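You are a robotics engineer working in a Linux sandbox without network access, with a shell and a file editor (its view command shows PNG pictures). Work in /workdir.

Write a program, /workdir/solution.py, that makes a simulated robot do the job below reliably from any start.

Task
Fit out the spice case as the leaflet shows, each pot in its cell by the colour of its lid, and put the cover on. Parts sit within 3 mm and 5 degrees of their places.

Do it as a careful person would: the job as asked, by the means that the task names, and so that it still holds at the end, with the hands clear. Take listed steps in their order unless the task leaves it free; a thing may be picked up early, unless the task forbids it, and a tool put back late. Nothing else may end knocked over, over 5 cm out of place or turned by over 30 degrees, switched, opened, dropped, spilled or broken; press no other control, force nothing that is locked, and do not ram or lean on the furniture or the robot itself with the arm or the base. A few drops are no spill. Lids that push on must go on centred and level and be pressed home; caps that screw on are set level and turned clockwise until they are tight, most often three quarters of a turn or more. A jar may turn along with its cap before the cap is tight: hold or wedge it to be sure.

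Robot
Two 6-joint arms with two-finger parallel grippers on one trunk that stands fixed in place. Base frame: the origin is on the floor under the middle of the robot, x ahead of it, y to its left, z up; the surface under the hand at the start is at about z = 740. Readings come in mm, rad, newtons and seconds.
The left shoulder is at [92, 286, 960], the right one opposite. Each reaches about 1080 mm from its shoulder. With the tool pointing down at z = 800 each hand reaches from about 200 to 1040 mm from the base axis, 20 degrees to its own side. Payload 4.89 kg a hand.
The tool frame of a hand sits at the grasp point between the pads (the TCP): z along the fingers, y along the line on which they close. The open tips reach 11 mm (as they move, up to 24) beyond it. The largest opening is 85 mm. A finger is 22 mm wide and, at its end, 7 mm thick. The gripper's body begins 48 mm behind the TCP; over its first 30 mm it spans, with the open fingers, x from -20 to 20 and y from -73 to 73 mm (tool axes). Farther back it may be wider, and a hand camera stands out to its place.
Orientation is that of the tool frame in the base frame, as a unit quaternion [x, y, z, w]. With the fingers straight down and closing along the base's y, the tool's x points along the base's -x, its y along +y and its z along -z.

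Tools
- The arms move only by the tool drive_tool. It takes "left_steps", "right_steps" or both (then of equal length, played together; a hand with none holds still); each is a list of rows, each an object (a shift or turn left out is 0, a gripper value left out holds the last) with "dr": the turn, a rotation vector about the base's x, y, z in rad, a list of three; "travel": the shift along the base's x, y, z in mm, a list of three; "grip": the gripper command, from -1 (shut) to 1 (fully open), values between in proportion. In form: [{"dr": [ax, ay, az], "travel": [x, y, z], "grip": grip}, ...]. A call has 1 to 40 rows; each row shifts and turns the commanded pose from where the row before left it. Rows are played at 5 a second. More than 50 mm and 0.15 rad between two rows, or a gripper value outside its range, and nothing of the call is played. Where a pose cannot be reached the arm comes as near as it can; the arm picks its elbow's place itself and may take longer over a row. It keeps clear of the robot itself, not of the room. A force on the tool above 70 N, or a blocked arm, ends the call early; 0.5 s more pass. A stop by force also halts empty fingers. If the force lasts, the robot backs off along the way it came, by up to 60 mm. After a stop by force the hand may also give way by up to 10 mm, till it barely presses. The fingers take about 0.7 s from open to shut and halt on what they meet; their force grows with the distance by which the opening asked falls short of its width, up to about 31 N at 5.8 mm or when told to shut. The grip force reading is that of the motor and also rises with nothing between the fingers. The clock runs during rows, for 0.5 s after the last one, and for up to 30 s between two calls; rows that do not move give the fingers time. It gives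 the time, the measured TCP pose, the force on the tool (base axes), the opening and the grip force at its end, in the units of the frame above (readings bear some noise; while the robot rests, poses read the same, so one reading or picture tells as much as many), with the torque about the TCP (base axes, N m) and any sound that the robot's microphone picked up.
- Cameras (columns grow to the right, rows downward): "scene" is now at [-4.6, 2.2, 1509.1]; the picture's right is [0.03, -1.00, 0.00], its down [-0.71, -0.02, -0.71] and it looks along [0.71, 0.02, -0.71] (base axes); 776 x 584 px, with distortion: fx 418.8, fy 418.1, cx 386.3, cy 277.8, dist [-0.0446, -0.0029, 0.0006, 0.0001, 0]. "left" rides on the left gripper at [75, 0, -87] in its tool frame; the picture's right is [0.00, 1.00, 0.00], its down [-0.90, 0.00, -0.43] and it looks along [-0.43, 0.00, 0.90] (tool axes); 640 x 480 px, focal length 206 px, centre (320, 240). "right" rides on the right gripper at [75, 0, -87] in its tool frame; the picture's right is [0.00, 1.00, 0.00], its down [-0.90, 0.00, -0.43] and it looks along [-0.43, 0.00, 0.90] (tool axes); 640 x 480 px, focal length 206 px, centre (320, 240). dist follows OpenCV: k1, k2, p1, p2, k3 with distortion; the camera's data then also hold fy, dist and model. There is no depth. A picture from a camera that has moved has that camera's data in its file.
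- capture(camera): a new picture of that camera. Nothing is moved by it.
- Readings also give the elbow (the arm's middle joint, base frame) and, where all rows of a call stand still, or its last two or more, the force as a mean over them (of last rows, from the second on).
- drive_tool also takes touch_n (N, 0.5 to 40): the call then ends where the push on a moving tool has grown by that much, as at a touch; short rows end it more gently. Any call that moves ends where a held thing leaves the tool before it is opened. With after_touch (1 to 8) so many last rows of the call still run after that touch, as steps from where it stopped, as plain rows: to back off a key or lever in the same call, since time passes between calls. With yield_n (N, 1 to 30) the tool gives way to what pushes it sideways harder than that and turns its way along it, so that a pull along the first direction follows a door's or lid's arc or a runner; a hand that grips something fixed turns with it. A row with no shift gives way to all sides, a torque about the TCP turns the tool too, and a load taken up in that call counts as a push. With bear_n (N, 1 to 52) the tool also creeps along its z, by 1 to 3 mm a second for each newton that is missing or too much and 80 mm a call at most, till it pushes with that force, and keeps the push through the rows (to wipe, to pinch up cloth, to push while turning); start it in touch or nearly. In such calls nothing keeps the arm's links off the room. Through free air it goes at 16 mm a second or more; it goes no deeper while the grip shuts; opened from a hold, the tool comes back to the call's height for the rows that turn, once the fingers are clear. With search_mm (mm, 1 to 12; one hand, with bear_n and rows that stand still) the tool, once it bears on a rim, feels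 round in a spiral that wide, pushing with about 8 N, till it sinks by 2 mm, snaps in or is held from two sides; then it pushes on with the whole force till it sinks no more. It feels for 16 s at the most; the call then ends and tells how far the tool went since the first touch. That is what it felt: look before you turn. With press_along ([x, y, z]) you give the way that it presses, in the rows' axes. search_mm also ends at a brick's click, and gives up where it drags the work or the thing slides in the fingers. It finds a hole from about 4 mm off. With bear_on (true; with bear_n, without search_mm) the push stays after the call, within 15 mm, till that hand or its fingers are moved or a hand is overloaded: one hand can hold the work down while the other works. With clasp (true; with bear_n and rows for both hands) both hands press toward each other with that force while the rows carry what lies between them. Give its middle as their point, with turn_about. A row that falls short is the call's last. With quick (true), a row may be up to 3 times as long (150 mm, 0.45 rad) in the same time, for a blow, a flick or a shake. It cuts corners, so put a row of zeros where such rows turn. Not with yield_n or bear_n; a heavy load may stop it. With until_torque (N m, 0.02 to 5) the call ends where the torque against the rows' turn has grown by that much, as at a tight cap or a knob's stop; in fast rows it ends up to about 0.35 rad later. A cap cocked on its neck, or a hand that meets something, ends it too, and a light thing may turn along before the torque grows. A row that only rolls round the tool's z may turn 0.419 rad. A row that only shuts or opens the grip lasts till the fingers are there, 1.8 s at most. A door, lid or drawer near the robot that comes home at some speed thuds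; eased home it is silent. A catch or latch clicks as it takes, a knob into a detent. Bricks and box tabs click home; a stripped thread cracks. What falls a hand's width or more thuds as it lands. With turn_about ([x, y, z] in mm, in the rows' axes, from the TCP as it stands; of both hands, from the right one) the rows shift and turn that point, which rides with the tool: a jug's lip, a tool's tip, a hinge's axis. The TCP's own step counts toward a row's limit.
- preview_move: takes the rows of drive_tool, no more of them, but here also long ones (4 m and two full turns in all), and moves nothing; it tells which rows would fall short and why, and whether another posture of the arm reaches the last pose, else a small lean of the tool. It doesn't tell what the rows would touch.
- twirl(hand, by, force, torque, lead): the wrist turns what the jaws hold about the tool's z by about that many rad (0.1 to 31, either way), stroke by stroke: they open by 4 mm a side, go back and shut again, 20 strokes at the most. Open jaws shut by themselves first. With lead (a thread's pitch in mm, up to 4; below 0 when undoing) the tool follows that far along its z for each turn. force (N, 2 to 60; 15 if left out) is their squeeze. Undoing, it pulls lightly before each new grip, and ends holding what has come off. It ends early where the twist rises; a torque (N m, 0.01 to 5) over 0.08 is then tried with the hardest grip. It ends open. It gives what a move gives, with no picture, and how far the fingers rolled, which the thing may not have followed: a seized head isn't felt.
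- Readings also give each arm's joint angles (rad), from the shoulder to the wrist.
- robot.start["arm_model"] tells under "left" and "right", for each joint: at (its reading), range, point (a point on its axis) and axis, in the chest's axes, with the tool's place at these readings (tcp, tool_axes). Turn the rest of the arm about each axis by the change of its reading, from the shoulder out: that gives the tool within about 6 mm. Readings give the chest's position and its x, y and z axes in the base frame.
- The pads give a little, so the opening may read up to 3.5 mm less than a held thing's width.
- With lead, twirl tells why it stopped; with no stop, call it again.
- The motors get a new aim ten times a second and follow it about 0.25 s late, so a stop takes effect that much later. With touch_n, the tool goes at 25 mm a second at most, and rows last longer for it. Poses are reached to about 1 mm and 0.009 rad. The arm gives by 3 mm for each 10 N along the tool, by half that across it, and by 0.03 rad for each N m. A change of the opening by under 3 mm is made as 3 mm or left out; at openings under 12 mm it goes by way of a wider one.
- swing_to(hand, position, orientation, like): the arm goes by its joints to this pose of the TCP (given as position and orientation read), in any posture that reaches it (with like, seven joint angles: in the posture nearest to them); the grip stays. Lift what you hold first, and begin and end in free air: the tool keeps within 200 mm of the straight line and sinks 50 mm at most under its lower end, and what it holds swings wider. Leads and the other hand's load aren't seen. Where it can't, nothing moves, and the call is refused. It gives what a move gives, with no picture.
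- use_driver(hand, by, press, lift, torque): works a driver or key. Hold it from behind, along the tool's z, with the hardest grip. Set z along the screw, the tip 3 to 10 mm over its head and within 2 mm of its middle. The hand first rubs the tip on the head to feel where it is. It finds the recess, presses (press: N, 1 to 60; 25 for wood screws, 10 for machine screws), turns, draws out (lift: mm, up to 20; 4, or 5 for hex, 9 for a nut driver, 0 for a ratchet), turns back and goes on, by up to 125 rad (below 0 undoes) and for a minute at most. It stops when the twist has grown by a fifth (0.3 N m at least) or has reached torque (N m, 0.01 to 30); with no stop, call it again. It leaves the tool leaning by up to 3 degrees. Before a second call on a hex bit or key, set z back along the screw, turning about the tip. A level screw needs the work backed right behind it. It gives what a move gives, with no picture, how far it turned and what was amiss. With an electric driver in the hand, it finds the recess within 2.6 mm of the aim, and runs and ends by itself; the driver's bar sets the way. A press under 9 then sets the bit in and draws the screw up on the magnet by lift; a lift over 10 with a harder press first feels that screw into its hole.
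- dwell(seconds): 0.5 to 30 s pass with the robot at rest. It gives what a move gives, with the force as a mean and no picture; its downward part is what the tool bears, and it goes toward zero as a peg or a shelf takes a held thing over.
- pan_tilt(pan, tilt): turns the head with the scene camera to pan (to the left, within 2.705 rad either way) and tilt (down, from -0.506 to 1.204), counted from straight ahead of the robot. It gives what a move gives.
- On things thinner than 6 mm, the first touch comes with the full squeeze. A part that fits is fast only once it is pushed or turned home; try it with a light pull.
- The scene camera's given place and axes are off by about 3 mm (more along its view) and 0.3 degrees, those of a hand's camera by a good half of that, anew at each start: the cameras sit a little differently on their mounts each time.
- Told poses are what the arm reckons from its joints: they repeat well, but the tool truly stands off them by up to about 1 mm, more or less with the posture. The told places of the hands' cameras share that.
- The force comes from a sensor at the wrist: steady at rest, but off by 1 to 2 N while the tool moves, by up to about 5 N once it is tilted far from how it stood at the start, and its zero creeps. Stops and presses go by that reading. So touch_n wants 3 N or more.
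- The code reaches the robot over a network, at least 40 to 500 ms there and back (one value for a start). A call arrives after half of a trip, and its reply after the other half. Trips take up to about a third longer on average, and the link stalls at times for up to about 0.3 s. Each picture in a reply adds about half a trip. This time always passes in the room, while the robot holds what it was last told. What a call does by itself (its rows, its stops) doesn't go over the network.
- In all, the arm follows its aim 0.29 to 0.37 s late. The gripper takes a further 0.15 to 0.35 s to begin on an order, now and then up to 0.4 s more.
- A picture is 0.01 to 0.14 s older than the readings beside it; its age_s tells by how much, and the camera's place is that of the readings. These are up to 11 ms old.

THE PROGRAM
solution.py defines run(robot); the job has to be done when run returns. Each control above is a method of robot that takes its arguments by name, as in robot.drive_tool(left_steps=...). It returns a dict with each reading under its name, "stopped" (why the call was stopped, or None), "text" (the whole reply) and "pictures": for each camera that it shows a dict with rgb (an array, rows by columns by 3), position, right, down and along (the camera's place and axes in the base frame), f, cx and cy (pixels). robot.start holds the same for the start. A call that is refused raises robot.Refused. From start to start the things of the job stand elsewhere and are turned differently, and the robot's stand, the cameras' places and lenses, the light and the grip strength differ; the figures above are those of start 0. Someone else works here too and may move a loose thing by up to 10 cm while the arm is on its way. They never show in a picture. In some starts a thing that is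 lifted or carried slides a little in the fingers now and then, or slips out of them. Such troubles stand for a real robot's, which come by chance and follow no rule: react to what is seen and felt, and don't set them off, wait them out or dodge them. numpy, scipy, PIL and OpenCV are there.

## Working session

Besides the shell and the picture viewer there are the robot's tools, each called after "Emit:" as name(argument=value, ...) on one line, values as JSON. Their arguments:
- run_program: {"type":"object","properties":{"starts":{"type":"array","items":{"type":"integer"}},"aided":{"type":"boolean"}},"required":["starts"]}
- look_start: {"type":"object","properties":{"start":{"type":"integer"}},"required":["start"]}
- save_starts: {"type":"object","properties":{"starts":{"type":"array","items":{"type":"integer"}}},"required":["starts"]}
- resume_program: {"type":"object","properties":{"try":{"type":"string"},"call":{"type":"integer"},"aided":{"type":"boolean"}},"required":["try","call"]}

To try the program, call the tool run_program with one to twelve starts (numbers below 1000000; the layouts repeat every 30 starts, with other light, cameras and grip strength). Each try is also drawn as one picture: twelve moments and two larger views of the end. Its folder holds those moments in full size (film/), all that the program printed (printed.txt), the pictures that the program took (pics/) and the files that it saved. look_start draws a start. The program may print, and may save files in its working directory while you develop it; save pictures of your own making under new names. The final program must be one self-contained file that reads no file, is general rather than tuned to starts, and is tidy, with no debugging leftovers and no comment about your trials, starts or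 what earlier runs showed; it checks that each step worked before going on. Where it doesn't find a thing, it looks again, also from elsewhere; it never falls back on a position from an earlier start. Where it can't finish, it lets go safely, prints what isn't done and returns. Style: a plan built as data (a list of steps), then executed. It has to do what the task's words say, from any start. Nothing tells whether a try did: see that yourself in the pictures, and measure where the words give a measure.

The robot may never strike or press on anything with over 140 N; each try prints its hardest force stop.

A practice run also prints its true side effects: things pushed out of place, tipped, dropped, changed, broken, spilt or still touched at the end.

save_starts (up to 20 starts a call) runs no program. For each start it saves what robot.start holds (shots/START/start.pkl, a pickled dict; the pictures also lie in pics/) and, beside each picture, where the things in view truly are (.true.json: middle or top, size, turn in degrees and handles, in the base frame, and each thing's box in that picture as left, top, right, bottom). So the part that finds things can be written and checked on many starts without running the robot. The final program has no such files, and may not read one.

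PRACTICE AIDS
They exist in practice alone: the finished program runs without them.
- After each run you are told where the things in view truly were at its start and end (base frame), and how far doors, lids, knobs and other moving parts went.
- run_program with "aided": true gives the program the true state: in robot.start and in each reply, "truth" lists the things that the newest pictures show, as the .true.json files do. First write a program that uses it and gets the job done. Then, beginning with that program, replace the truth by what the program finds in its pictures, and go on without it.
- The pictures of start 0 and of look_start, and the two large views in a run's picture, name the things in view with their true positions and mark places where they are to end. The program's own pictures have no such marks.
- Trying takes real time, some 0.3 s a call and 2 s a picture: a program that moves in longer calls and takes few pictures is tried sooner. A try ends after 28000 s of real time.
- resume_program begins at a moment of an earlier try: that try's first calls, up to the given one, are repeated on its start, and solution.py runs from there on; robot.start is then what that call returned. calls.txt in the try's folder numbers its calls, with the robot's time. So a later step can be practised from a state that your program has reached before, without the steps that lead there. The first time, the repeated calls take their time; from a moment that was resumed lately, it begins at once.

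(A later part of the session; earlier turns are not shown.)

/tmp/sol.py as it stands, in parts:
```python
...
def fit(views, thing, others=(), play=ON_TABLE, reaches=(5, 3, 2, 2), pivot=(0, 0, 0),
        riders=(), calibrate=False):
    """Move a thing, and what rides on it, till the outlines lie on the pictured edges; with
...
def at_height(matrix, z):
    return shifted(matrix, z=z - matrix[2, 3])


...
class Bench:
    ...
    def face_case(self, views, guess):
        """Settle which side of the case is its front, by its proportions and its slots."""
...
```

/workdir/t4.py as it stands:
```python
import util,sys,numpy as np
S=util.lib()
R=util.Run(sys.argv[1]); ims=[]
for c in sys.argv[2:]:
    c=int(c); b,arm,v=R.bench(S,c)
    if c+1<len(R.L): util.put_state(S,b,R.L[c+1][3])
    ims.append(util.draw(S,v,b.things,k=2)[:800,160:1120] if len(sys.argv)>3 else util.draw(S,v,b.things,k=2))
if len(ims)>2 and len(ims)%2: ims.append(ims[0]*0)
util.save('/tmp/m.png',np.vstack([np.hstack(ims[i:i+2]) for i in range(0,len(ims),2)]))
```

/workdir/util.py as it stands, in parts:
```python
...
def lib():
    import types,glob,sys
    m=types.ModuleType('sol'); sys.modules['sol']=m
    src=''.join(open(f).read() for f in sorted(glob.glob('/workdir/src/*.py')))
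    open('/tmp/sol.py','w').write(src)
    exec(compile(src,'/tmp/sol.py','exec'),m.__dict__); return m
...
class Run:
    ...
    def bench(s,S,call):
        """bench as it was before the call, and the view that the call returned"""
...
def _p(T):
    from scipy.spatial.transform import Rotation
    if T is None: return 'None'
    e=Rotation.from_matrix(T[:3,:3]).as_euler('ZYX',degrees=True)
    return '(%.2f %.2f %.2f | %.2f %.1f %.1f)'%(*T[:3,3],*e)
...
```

```bash
cd /workdir && sed -n '1,14p' runs/025_start16/printed.txt | cut -c1-200; sed -n '60,100p' util.py; python3 sum.py 25 | grep -v '^   \.\.$' | cut -c1-220 | head -60
```

```text
[c11 p5 t26] slots 0.342 yaw 84 sup 0.98
[c11 p5 t26] slots -0.048 yaw 174 sup 0.68
[c11 p5 t26] slots -0.173 yaw -96 sup 0.98
[c11 p5 t26] slots -0.110 yaw -6 sup 0.68
[c20 p9 t51]   ! find_case the views of the case do not agree sup 0.69
Trouble with the long divider: the views of the case do not agree.
[c30 p14 t76] slots 0.402 yaw 84 sup 0.98
[c30 p14 t76] slots -0.121 yaw 174 sup 0.68
[c30 p14 t76] slots -0.201 yaw -96 sup 0.98
[c30 p14 t76] slots -0.016 yaw -6 sup 0.68
[c39 p18 t102] case (829.61 23.25 739.56 | 84.01 -0.0 -0.0) table (931.04 55.83 740.00 | 0.00 0.0 0.0) [370. 650.] mounts [array([ 0.8 ,  0.05, -0.18, -1.33,  0.96,  0.11]), array([-0.15,  0.62,  5.66
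[c55 p25 t132]   case change (-0.12 0.34 -0.04 | -0.06 -0.0 0.0) sup 0.91 True
[c55 p25 t132] survey cpu 19.9
[c55 p25 t132]      long divider (898.28 293.15 757.74 | 83.64 0.0 -0.0) [0.37, 0.35, 0.33, 0.23, 0.21, 0.19, 0.13]
    for a,(m,h,g,aim,*fg) in zip(b.arms,st['arms']): a.first_grip=fg[0] if fg else g; a.mount[:]=m; a.held=None if h is None else ts[h]; a.grip=g; a.aim=aim
    for t,f in zip(ts[1:],st.get('stray',[0]*21)[1:]): t.shape=b.shapes[t.name].stray if f else b.shapes[t.name]
    b.table=S.table_top(*st['table']); b.head_mount[:]=st['head']
class Run:
    def __init__(s,n):
        import glob
        n,_,st=str(n).partition(':'); s.dir=glob.glob('/workdir/runs/%03d_start%s'%(int(n),st or '*'))[0]; s.L=pickle.load(open(s.dir+'/calls.pkl','rb'))
        files=[f for f in sorted(glob.glob(s.dir+'/pics/*.png'),key=lambda f:int(f.split('/')[-1].split('_')[0])) if '/000_' not in f]
        s.pic=dict(zip([i for i,e in enumerate(s.L) if i and e[2]['pictures']],files))
    def replay(s,b,call):
        for a in b.arms: a.camera_poses=[]
        for e in s.L[1:call]:
            b.arms[0].readings.update(e[2])
            for a in b.arms:
                a.hand=a.read_hand(); p=e[2]['pictures'].get(a.side)
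                if p:
                    M=np.eye(4);M[:3]=np.array([p[k] for k in('right','down','along','position')]).T; a.note_camera(M)
    def bench(s,S,call):
        """bench as it was before the call, and the view that the call returned"""
        class R: start=dict(s.L[0][2]); Refused=Exception
        P=S.build_plan(); P=P if len(s.L[call][3]["things"])>20 else [P[i] for i in (0,6,16,18,19)]; b=S.Bench(R,P); put_state(S,b,s.L[call][3])
        s.replay(b,call)
        for i,a in enumerate(b.arms):
            if a.held and len(s.L[call][3]['arms'][i])<5:
                k=call
                while s.L[k][3]['arms'][i][1] is not None: k-=1
                a.first_grip=s.L[k+1][3]['arms'][i][2]
        if call not in s.pic: return b,None,None
        cam=s.L[call][1]['camera']; arm={'left':b.arms[0],'right':b.arms[1],'scene':None}[cam]
        R.capture=lambda camera: {'pictures':{camera:loadpic(s.pic[call])}}
        return b,arm,b.look(arm)

def _p(T):
    from scipy.spatial.transform import Rotation
    if T is None: return 'None'
    e=Rotation.from_matrix(T[:3,:3]).as_euler('ZYX',degrees=True)
    return '(%.2f %.2f %.2f | %.2f %.1f %.1f)'%(*T[:3,3],*e)
np.set_printoptions(precision=2,suppress=True,linewidth=200)
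== 025_start16
  c Trouble with the long divider: the views of the case do not agree.  
c356 pink pot  L gap3.1 c371 held[8.1 -0.1 -3.0|0.0 -7.0] seat[-0.2 0.1 3.3|0.0 0.0 s0.76]
c393 black pot  L(tilt -10,0) MOVED L(tilt -10,0) gap-0.3 seat[0.5 0.2 0.8|0.2 0.0 s0.47]
c412 grey pot  L(tilt -5,0) c420 held[0.3 -0.0 -2.9|0.0 -0.5] gap1.4 seat[-1.0 0.4 2.9|-0.1 0.0 s0.74]
c444 tube  R(tilt 35,0) c457 held[-5.6 0.1 -7.6|-0.0 -0.6] gap-5.5 seat[1.4 1.2 0.3|-0.3 -0.0 s0.51]
c469 cover  R(tilt -10,0) gap0.3 seat[1.1 0.4 -0.2|-0.0 -0.0 s0.91]
  c The case is fitted out and covered.  
  c489 END real 807 cpu 54 seated 20 [c489 p132 t1001] EN
== 025_start36
c35 long divider  L(tilt -20,0) relay gap-0.1 R(tilt -25,0) c61 case[3.6 0.5|0.1 s0.80] catch3- c76 held[-1.2 0.1 0.4|-0.0 2.3]
  c Trouble with the long divider: the long divider did not meet the case.  
   .. relay c81 held[-1.2 0.1 -0.0|0.2 4.4] gap0.4 c102 case[-4.5 -0.7|-0.2 s0.93]
c102 long divider  R(tilt -25,0) catch3- c133 held[-1.2 0.1 0.2|-0.0 2.9] catch2- c146 held[-4.1 0.0 0.7|0.1 3.2] c151 held[3.6 -0.1 0.4|-0.1 -0.0] c151 case[-2.6 0.4|-0.1 s0.83] catch3- c167 held[-2.5 0.1 0.6|0.1 2.9] c
  c Trouble with the long divider: the long divider did not meet the case.  
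   .. relay
  c187 TRUTH long divider [ 745. -188.  852.] 15.0 tilt 5  
   .. c187 held[9.4 -0.2 -0.3|-0.3 -5.1] gap0.5 c208 case[-3.0 -1.1|-0.1 s0.93]
c208 long divider  R(tilt -25,0) catch3- c237 held[-2.1 -0.0 0.7|-0.0 2.6] catch3- c253 held[-4.4 -0.2 1.1|-0.1 2.3] c258 held[3.8 0.1 0.3|0.0 -0.0] c258 case[-3.4 0.4|0.0 s0.80] gap1.6 seat[0.5 0.0 2.0|0.3 0.0 s0.99]
c333 short divider  R(tilt -10,0) catch2+ catch2+ catch2+ gap0.0 seat[-0.3 0.1 0.6|0.5 -0.0 s1.00]
c753 cover  R(tilt -15,0) c762 held[-3.9 0.2 0.7|-0.4 0.1] gap0.8 seat[0.5 -0.5 -0.7|0.3 0.2 s0.76]
  c The case is fitted out and covered.  
  c773 END real 1387 cpu 103 seated 20 [c773 p190 t1609] EN
```

```bash
cd /workdir && cat > t33.py <<'E'
import util,sys,glob,numpy as np
S=util.lib()
for d in sorted(glob.glob('runs/02[345]_start*')) if len(sys.argv)<2 else sys.argv[1:]:
    n=d[5:].replace('_start',':') if d.startswith('runs') else d
    R=util.Run(n); calls=sorted(R.pic)
    for k in (1,5):
        cs=calls[k:k+4]; vs=[]
        for c in cs:
            b,arm,v=R.bench(S,c); vs.append(v)
        m=np.zeros(6)
        for v in vs: v.mount=m
        if k==1:
            g=R.L[calls[5]][3]['things'][0][0]; b.face_case(vs,g)
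        else: b.case.pose=last
        b.case.pose=S.at_height(b.case.pose,740)
        s=S.fit(vs,b.case,reaches=(8,5,3,2,2,2),calibrate=True); last=b.case.pose
        print(n,arm.side,'%.2f'%s,np.array([S.fit([v],b.case,play=[1e-4]*6,reaches=(2,)) for v in vs]),m*[1,1,1,1e3,1e3,1e3],util._p(last))
        m[:]=0; b.case.pose=S.at_height(last,740)
        s=S.fit(vs,b.case,reaches=(14,8,8,5,3,2,2,2),calibrate=True)
        print('      ','%.2f'%s,np.array([S.fit([v],b.case,play=[1e-4]*6,reaches=(2,)) for v in vs]),m*[1,1,1,1e3,1e3,1e3],util._p(b.case.pose))
E
python3 t33.py
```

```text
023:14 right 0.94 [0.96 0.91 0.95 0.91] [-0.11  0.74  0.44 -1.76 -1.9  -1.9 ] (805.55 -73.73 739.50 | -89.07 0.0 0.0)
       0.94 [0.96 0.91 0.95 0.91] [-0.11  0.74  0.43 -1.77 -1.9  -1.91] (805.55 -73.73 739.50 | -89.07 0.0 0.0)
023:14 left 0.93 [0.97 0.87 0.97 0.9 ] [ 0.22 -0.42  2.92 -0.64  1.04  2.33] (804.91 -73.23 739.85 | -89.19 -0.0 0.0)
       0.93 [0.97 0.87 0.97 0.9 ] [ 0.22 -0.42  2.92 -0.64  1.04  2.33] (804.91 -73.23 739.85 | -89.19 -0.0 -0.0)
023:17 right 0.94 [0.94 1.   0.92 0.91] [ 0.14 -2.46 -0.15 -2.31  2.75  1.02] (810.98 -165.00 739.72 | -94.37 0.0 0.0)
       0.94 [0.94 1.   0.92 0.91] [ 0.14 -2.46 -0.16 -2.33  2.75  1.02] (810.98 -165.00 739.72 | -94.37 0.0 0.0)
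023:17 left 0.96 [1.   0.95 0.95 0.93] [-1.44  0.15 -0.89 -2.87 -1.04  0.69] (811.21 -164.51 739.65 | -94.19 0.0 -0.0)
       0.96 [1.   0.95 0.95 0.93] [-1.44  0.15 -0.89 -2.87 -1.04  0.69] (811.21 -164.51 739.65 | -94.19 0.0 -0.0)
023:19 right 0.90 [0.83 0.85 0.97 0.99] [ 0.65  1.1   0.98 -2.88 -1.63  0.46] (776.70 -140.45 739.62 | -97.08 -0.0 -0.0)
       0.90 [0.83 0.85 0.97 0.99] [ 0.65  1.1   0.98 -2.87 -1.62  0.45] (776.70 -140.45 739.62 | -97.08 -0.0 -0.0)
023:19 left 0.94 [0.91 0.96 0.93 0.97] [-2.1  -0.28  1.12 -1.98  0.83  4.92] (777.57 -139.93 739.76 | -97.18 -0.0 -0.0)
       0.94 [0.91 0.96 0.93 0.97] [-2.1  -0.28  1.12 -1.98  0.82  4.91] (777.57 -139.93 739.77 | -97.18 -0.0 -0.0)
023:3 right 0.99 [1.   1.   1.   0.97] [ 0.42 -0.01  1.81 -2.29  0.64  3.38] (778.87 -139.61 739.15 | -100.44 0.0 -0.0)
       0.99 [1.   1.   1.   0.97] [ 0.42 -0.01  1.81 -2.3   0.64  3.37] (778.87 -139.61 739.15 | -100.44 0.0 -0.0)
023:3 left 0.99 [1.   0.97 1.   1.  ] [-0.57  2.25 -1.91 -4.77 -0.83 -0.21] (778.81 -139.55 739.75 | -100.24 0.0 -0.0)
       0.99 [1.   0.97 1.   1.  ] [-0.58  2.25 -1.91 -4.78 -0.82 -0.22] (778.81 -139.56 739.76 | -100.24 0.0 -0.0)
024:0 left 0.95 [0.99 0.94 0.97 0.92] [-0.83 -0.97 -1.2  -1.52 -0.45  2.25] (785.61 25.93 739.77 | 174.59 0.0 -0.0)
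       0.95 [0.99 0.94 0.97 0.92] [-0.83 -0.97 -1.2  -1.52 -0.45  2.24] (785.61 25.93 739.77 | 174.59 0.0 -0.0)
024:0 right 0.97 [1.   0.96 0.96 0.97] [-0.55  1.41 -1.9  -1.62 -3.03  1.99] (785.28 25.36 739.56 | 174.57 0.0 -0.0)
       0.97 [1.   0.96 0.96 0.97] [-0.55  1.41 -1.9  -1.62 -3.02  1.99] (785.28 25.36 739.56 | 174.57 -0.0 -0.0)
024:10 right 1.00 [1.   0.97 1.   1.  ] [ 0.4   0.66 -2.21 -1.41  1.37  7.84] (722.40 -143.28 739.40 | -70.06 -0.0 -0.0)
       1.00 [1.   0.97 1.   1.  ] [ 0.4   0.66 -2.21 -1.41  1.37  7.83] (722.40 -143.28 739.40 | -70.06 -0.0 -0.0)
024:10 left 1.00 [1.   0.98 1.   1.  ] [ 0.35  1.64 -4.59 -0.23 -0.34  1.53] (722.75 -141.95 739.84 | -70.00 -0.0 -0.0)
       1.00 [1.   0.99 1.   1.  ] [ 0.35  1.64 -4.59 -0.25 -0.35  1.53] (722.75 -141.95 739.84 | -70.00 -0.0 0.0)
024:13 right 0.94 [1.   0.98 0.97 0.81] [ 1.8   1.01  2.61 -1.26  1.27  2.88] (651.79 -160.11 739.77 | -94.41 0.0 0.0)
       0.94 [1.   0.98 0.97 0.81] [ 1.8   1.01  2.61 -1.24  1.26  2.89] (651.79 -160.11 739.76 | -94.41 0.0 0.0)
024:13 left 0.94 [1.   0.84 1.   0.94] [-0.16  1.02 -1.71 -2.55  2.76  1.25] (650.68 -160.85 739.94 | -94.47 0.0 -0.0)
       0.94 [1.   0.84 1.   0.94] [-0.17  1.02 -1.71 -2.55  2.76  1.24] (650.68 -160.85 739.94 | -94.46 0.0 -0.0)
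024:15 right 1.00 [1.   1.   0.99 0.99] [ 0.1  -1.16 -4.5  -2.37 -1.16 -0.09] (715.96 -37.59 739.65 | -83.89 -0.0 -0.0)
       1.00 [1.   1.   0.99 0.99] [ 0.1  -1.16 -4.51 -2.37 -1.16 -0.09] (715.96 -37.59 739.65 | -83.89 -0.0 -0.0)
024:15 left 0.99 [1.   0.98 1.   0.99] [-0.12  1.87 -2.09 -4.06 -0.85  0.26] (716.07 -38.11 739.64 | -83.94 -0.0 -0.0)
       0.99 [1.   0.98 1.   0.99] [-0.12  1.87 -2.09 -4.07 -0.85  0.25] (716.07 -38.11 739.64 | -83.94 -0.0 -0.0)
024:16 left 0.97 [0.98 0.98 0.98 0.92] [ 1.07 -0.05 -0.14 -1.83 -0.23 -0.89] (830.37 23.82 739.40 | 83.89 0.0 -0.0)
       0.97 [0.98 0.98 0.98 0.92] [ 1.07 -0.05 -0.14 -1.84 -0.23 -0.88] (830.37 23.82 739.40 | 83.89 0.0 -0.0)
024:16 right 0.97 [1.   1.   1.   0.88] [-0.32  0.67  5.75 -2.14 -0.98  2.1 ] (829.80 23.18 739.61 | 83.99 0.0 -0.0)
       0.97 [1.   1.   1.   0.88] [-0.32  0.67  5.75 -2.13 -0.98  2.1 ] (829.80 23.18 739.61 | 83.99 0.0 0.0)
024:18 right 0.97 [1.   0.99 1.   0.9 ] [-0.53 -0.38  1.06 -3.92 -1.45 -2.67] (711.96 -71.96 740.22 | -105.18 0.0 -0.0)
       0.97 [1.   0.99 1.   0.9 ] [-0.53 -0.38  1.06 -3.92 -1.44 -2.67] (711.96 -71.96 740.22 | -105.18 0.0 -0.0)
024:18 left 0.96 [1.   0.91 1.   0.94] [-1.75 -0.86 -2.47 -1.33  0.51 -2.25] (712.14 -71.64 740.02 | -105.04 0.0 -0.0)
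       0.96 [1.   0.91 1.   0.94] [-1.75 -0.85 -2.47 -1.32  0.51 -2.25] (712.14 -71.64 740.02 | -105.04 0.0 -0.0)
025:16 left 0.97 [0.98 0.98 0.98 0.92] [ 0.94  0.02 -0.05 -1.71  0.01  0.44] (830.57 23.85 739.49 | 83.81 -0.0 0.0)
       0.97 [0.98 0.98 0.98 0.92] [ 0.93  0.01 -0.05 -1.72  0.04  0.45] (830.57 23.85 739.49 | 83.81 -0.0 0.0)
025:16 right 0.54 [0.26 0.53 0.72 0.69] [ 3.3   0.35  1.31 -1.34 -1.85 -5.45] (830.34 23.44 740.00 | 84.29 -0.0 0.0)
       0.97 [1.  1.  1.  0.9] [-0.23  0.83  5.65 -2.2  -0.98  0.55] (829.78 23.39 739.70 | 84.07 0.0 0.0)
025:36 right 0.91 [0.97 0.98 0.97 0.75] [-0.63  1.19 -1.16 -2.78  1.44  1.16] (822.88 -10.18 739.94 | -88.51 0.0 -0.0)
       0.91 [0.97 0.98 0.97 0.75] [-0.63  1.19 -1.16 -2.78  1.44  1.15] (822.89 -10.18 739.94 | -88.50 0.0 -0.0)
025:36 left 0.95 [1.   0.9  0.99 0.91] [-0.75 -0.07 -5.76 -1.14 -0.93  2.13] (822.80 -10.64 739.35 | -88.72 0.0 -0.0)
       0.95 [1.   0.9  0.99 0.91] [-0.75 -0.07 -5.76 -1.13 -0.93  2.12] (822.80 -10.64 739.35 | -88.72 0.0 -0.0)
```

```bash
cd /workdir && cat > t34.py <<'E'
import util,sys,numpy as np
R=util.Run(sys.argv[1]); last={}
for i,e in enumerate(R.L):
    for t in e[2].get('truth') or []:
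        if any(k in t['name'] for k in sys.argv[2:]):
            c=t.get('centre',t.get('middle')); k=(t['name'])
            if last.get(k)!=(c,t.get('tilt')): print(i,k,c,t.get('yaw'),t.get('tilt')); last[k]=(c,t.get('tilt'))
E
python3 t34.py 25:16 mace caraway tube; awk '/STEP pink/,/STEP brown/' runs/025_start16/printed.txt | cut -c1-160; awk '/STEP tube/,/STEP cover/' runs/025_start16/printed.txt | cut -c1-160
```

```text
0 mace pot [665.0, 572.0, 773.0] -162.0 0
362 mace pot [665.0, 572.0, 868.0] -162.0 0
363 mace pot [818.0, 104.0, 865.0] 119.0 0
365 mace pot [819.0, 104.0, 858.0] 119.0 0
366 mace pot [819.0, 104.0, 824.0] 119.0 0
367 mace pot [818.0, 104.0, 824.0] 119.0 0
368 mace pot [818.0, 104.0, 817.0] 119.0 0
369 mace pot [819.0, 103.0, 817.0] 119.0 0
370 mace pot [819.0, 103.0, 781.0] 119.0 0
[c356 p100 t734] STEP pink pot (79.50 21.00 8.00 | 0.00 0.0 0.0)
[c356 p100 t734]   pick left cost 0.1 (0.00 0.00 65.15 | 0.00 0.0 0.0) 30 225
[c358 p101 t738]   confirm pink pot (664.81 571.95 740.32 | 30.00 -0.0 0.0) moved (-1.29 0.28 0.30 | -0.00 -0.0 0.0) [0.55]
[c361 p101 t744]   picked True 42.1 34.7
[c364 p102 t752]   held change (0.43 -0.05 -2.16 | 0.00 -0.4 -0.0) sup 0.61 0.82 42.1 at (817.88 104.71 833.69 | -51.05 -0.0 0.1)
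[c364 p102 t752]   case change (-0.16 0.32 -0.04 | 0.02 -0.0 0.0) sup 0.77 True
[c367 p103 t756]   held change (-1.18 0.06 2.00 | 0.00 0.4 0.0) sup 0.71 0.78 42.1 at (817.62 105.63 793.97 | -51.03 0.4 0.1)
[c367 p103 t756]   case change (0.25 -0.21 0.33 | 0.01 -0.0 0.0) sup 0.82 True
[c369 p103 t761]   lined 2 (0.01 0.19 -0.32 | 0.17 0.4 0.1) [ 0.4 -0.1 -0.9] [0.01 0.03 0.01]
[c370 p103 t764]   lowered () (-0.08 -0.25 3.08 | 0.17 0.4 0.1) [-0.42 -0.04  0.7 ] [ 0.07 -0.07  0.02]
[c371 p104 t764]   held change (8.12 -0.08 -3.02 | 0.00 -7.0 -0.0) sup 0.27 0.51 42.1 at (823.16 98.65 748.10 | -51.05 -6.6 0.1)
[c371 p104 t764]   case change (-0.62 0.25 -0.09 | -0.03 -0.0 -0.0) sup 0.92 True
[c374 p105 t768]   case change (0.28 -0.15 -0.10 | 0.03 -0.0 0.0) sup 0.87 True
[c374 p105 t768]   seat pink pot True (-0.23 0.12 3.28 | 0.00 0.0 0.0) sup 0.76 looks 1
[c374 p105 t768] STEP brown pot (-79.50 -32.00 8.00 | 0.00 0.0 0.0)
[c444 p122 t907] STEP tube (0.00 -79.50 39.00 | 0.00 0.0 0.0)
[c448 p124 t913]   confirm tube (647.38 32.58 752.51 | 111.64 0.0 -0.0) moved (-0.09 -1.27 1.85 | -0.72 0.0 -0.0) [0.35, 0.22]
[c448 p124 t913]   pick right cost 37.2 (9.18 0.00 31.61 | 0.00 35.0 0.0) 0 180
[c451 p125 t922]   confirm tube (646.44 32.67 752.81 | 112.41 0.0 -0.0) moved (0.43 0.84 0.30 | 0.76 0.0 -0.0) [0.55]
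[c454 p125 t929]   picked True 24.2 34.4
[c457 p126 t940]   held change (-5.59 0.11 -7.63 | -0.03 -0.6 0.0) sup 0.63 0.91 24.2 at (909.32 21.50 827.76 | -96.06 -1.1 0.1)
[c457 p126 t940]   case change (-1.11 0.11 0.20 | 0.30 0.0 0.0) sup 0.91 True
[c460 p127 t944]   held change (-0.57 -0.26 -2.32 | 0.13 0.8 0.0) sup 0.55 0.79 23.8 at (908.63 16.13 798.37 | -95.43 0.2 0.0)
[c460 p127 t944]   case change (0.15 -0.07 -0.18 | 0.01 -0.0 -0.0) sup 0.89 True
[c463 p127 t949]   lined 3 (-0.19 0.15 -0.20 | -0.09 -0.3 0.1) [-1.8  2.1 -1.5] [-0.21 -0.22 -0.13]
[c464 p127 t952]   lowered () (-0.49 0.07 -5.47 | -0.03 -0.5 0.2) [-3.03 -1.82  0.6 ] [ 0.26 -0.38 -0.12]
[c467 p128 t955]   case change (0.17 0.29 0.10 | -0.02 0.0 -0.0) sup 0.94 True
[c469 p129 t960]   case change (0.13 -0.08 0.08 | -0.13 -0.0 0.0) sup 0.94 True
[c469 p129 t960]   seat tube True (1.38 1.24 0.32 | 0.44 -0.3 -0.0) sup 0.51 looks 2
[c469 p129 t960] STEP cover (0.00 0.00 36.00 | 0.00 0.0 0.0)
```

```bash
cd /workdir && rm -f /tmp/m.png; python3 t4.py 25:16 451 457 460 469; python3 -c "
import util
R=util.Run('25:16')
for c in range(452,467): e=R.L[c]; print(c,e[0],e[2]['right_grip_width'],e[2]['right_position'],e[2]['right_wrist_force'],(e[2].get('stopped') or '')[:80])"
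```

```text
452 drive_tool 36.3 [642.9, 42.8, 840.4] [-1.1, 1.4, -0.5] 
453 drive_tool 36.3 [642.6, 42.7, 784.7] [-0.8, 1.1, 0.3] 
454 drive_tool 24.2 [642.6, 42.8, 784.6] [-1.3, 1.4, 0.0] 
455 drive_tool 24.2 [660.4, 42.8, 867.8] [-1.1, 1.7, -1.3] 
456 drive_tool 24.2 [907.7, 5.5, 867.4] [-2.0, 2.0, -1.2] Traceback (most recent call last):
  File "<string>", line 4, in <module>
    for c in range(452,467): e=R.L[c]; print(c,e[0],e[2]['right_grip_width'],e[2]['right_position'],e[2]['right_wrist_force'],(e[2].get('stopped') or '')[:80])
                                                    ~~~~^^^^^^^^^^^^^^^^^^^^
KeyError: 'right_grip_width'
```

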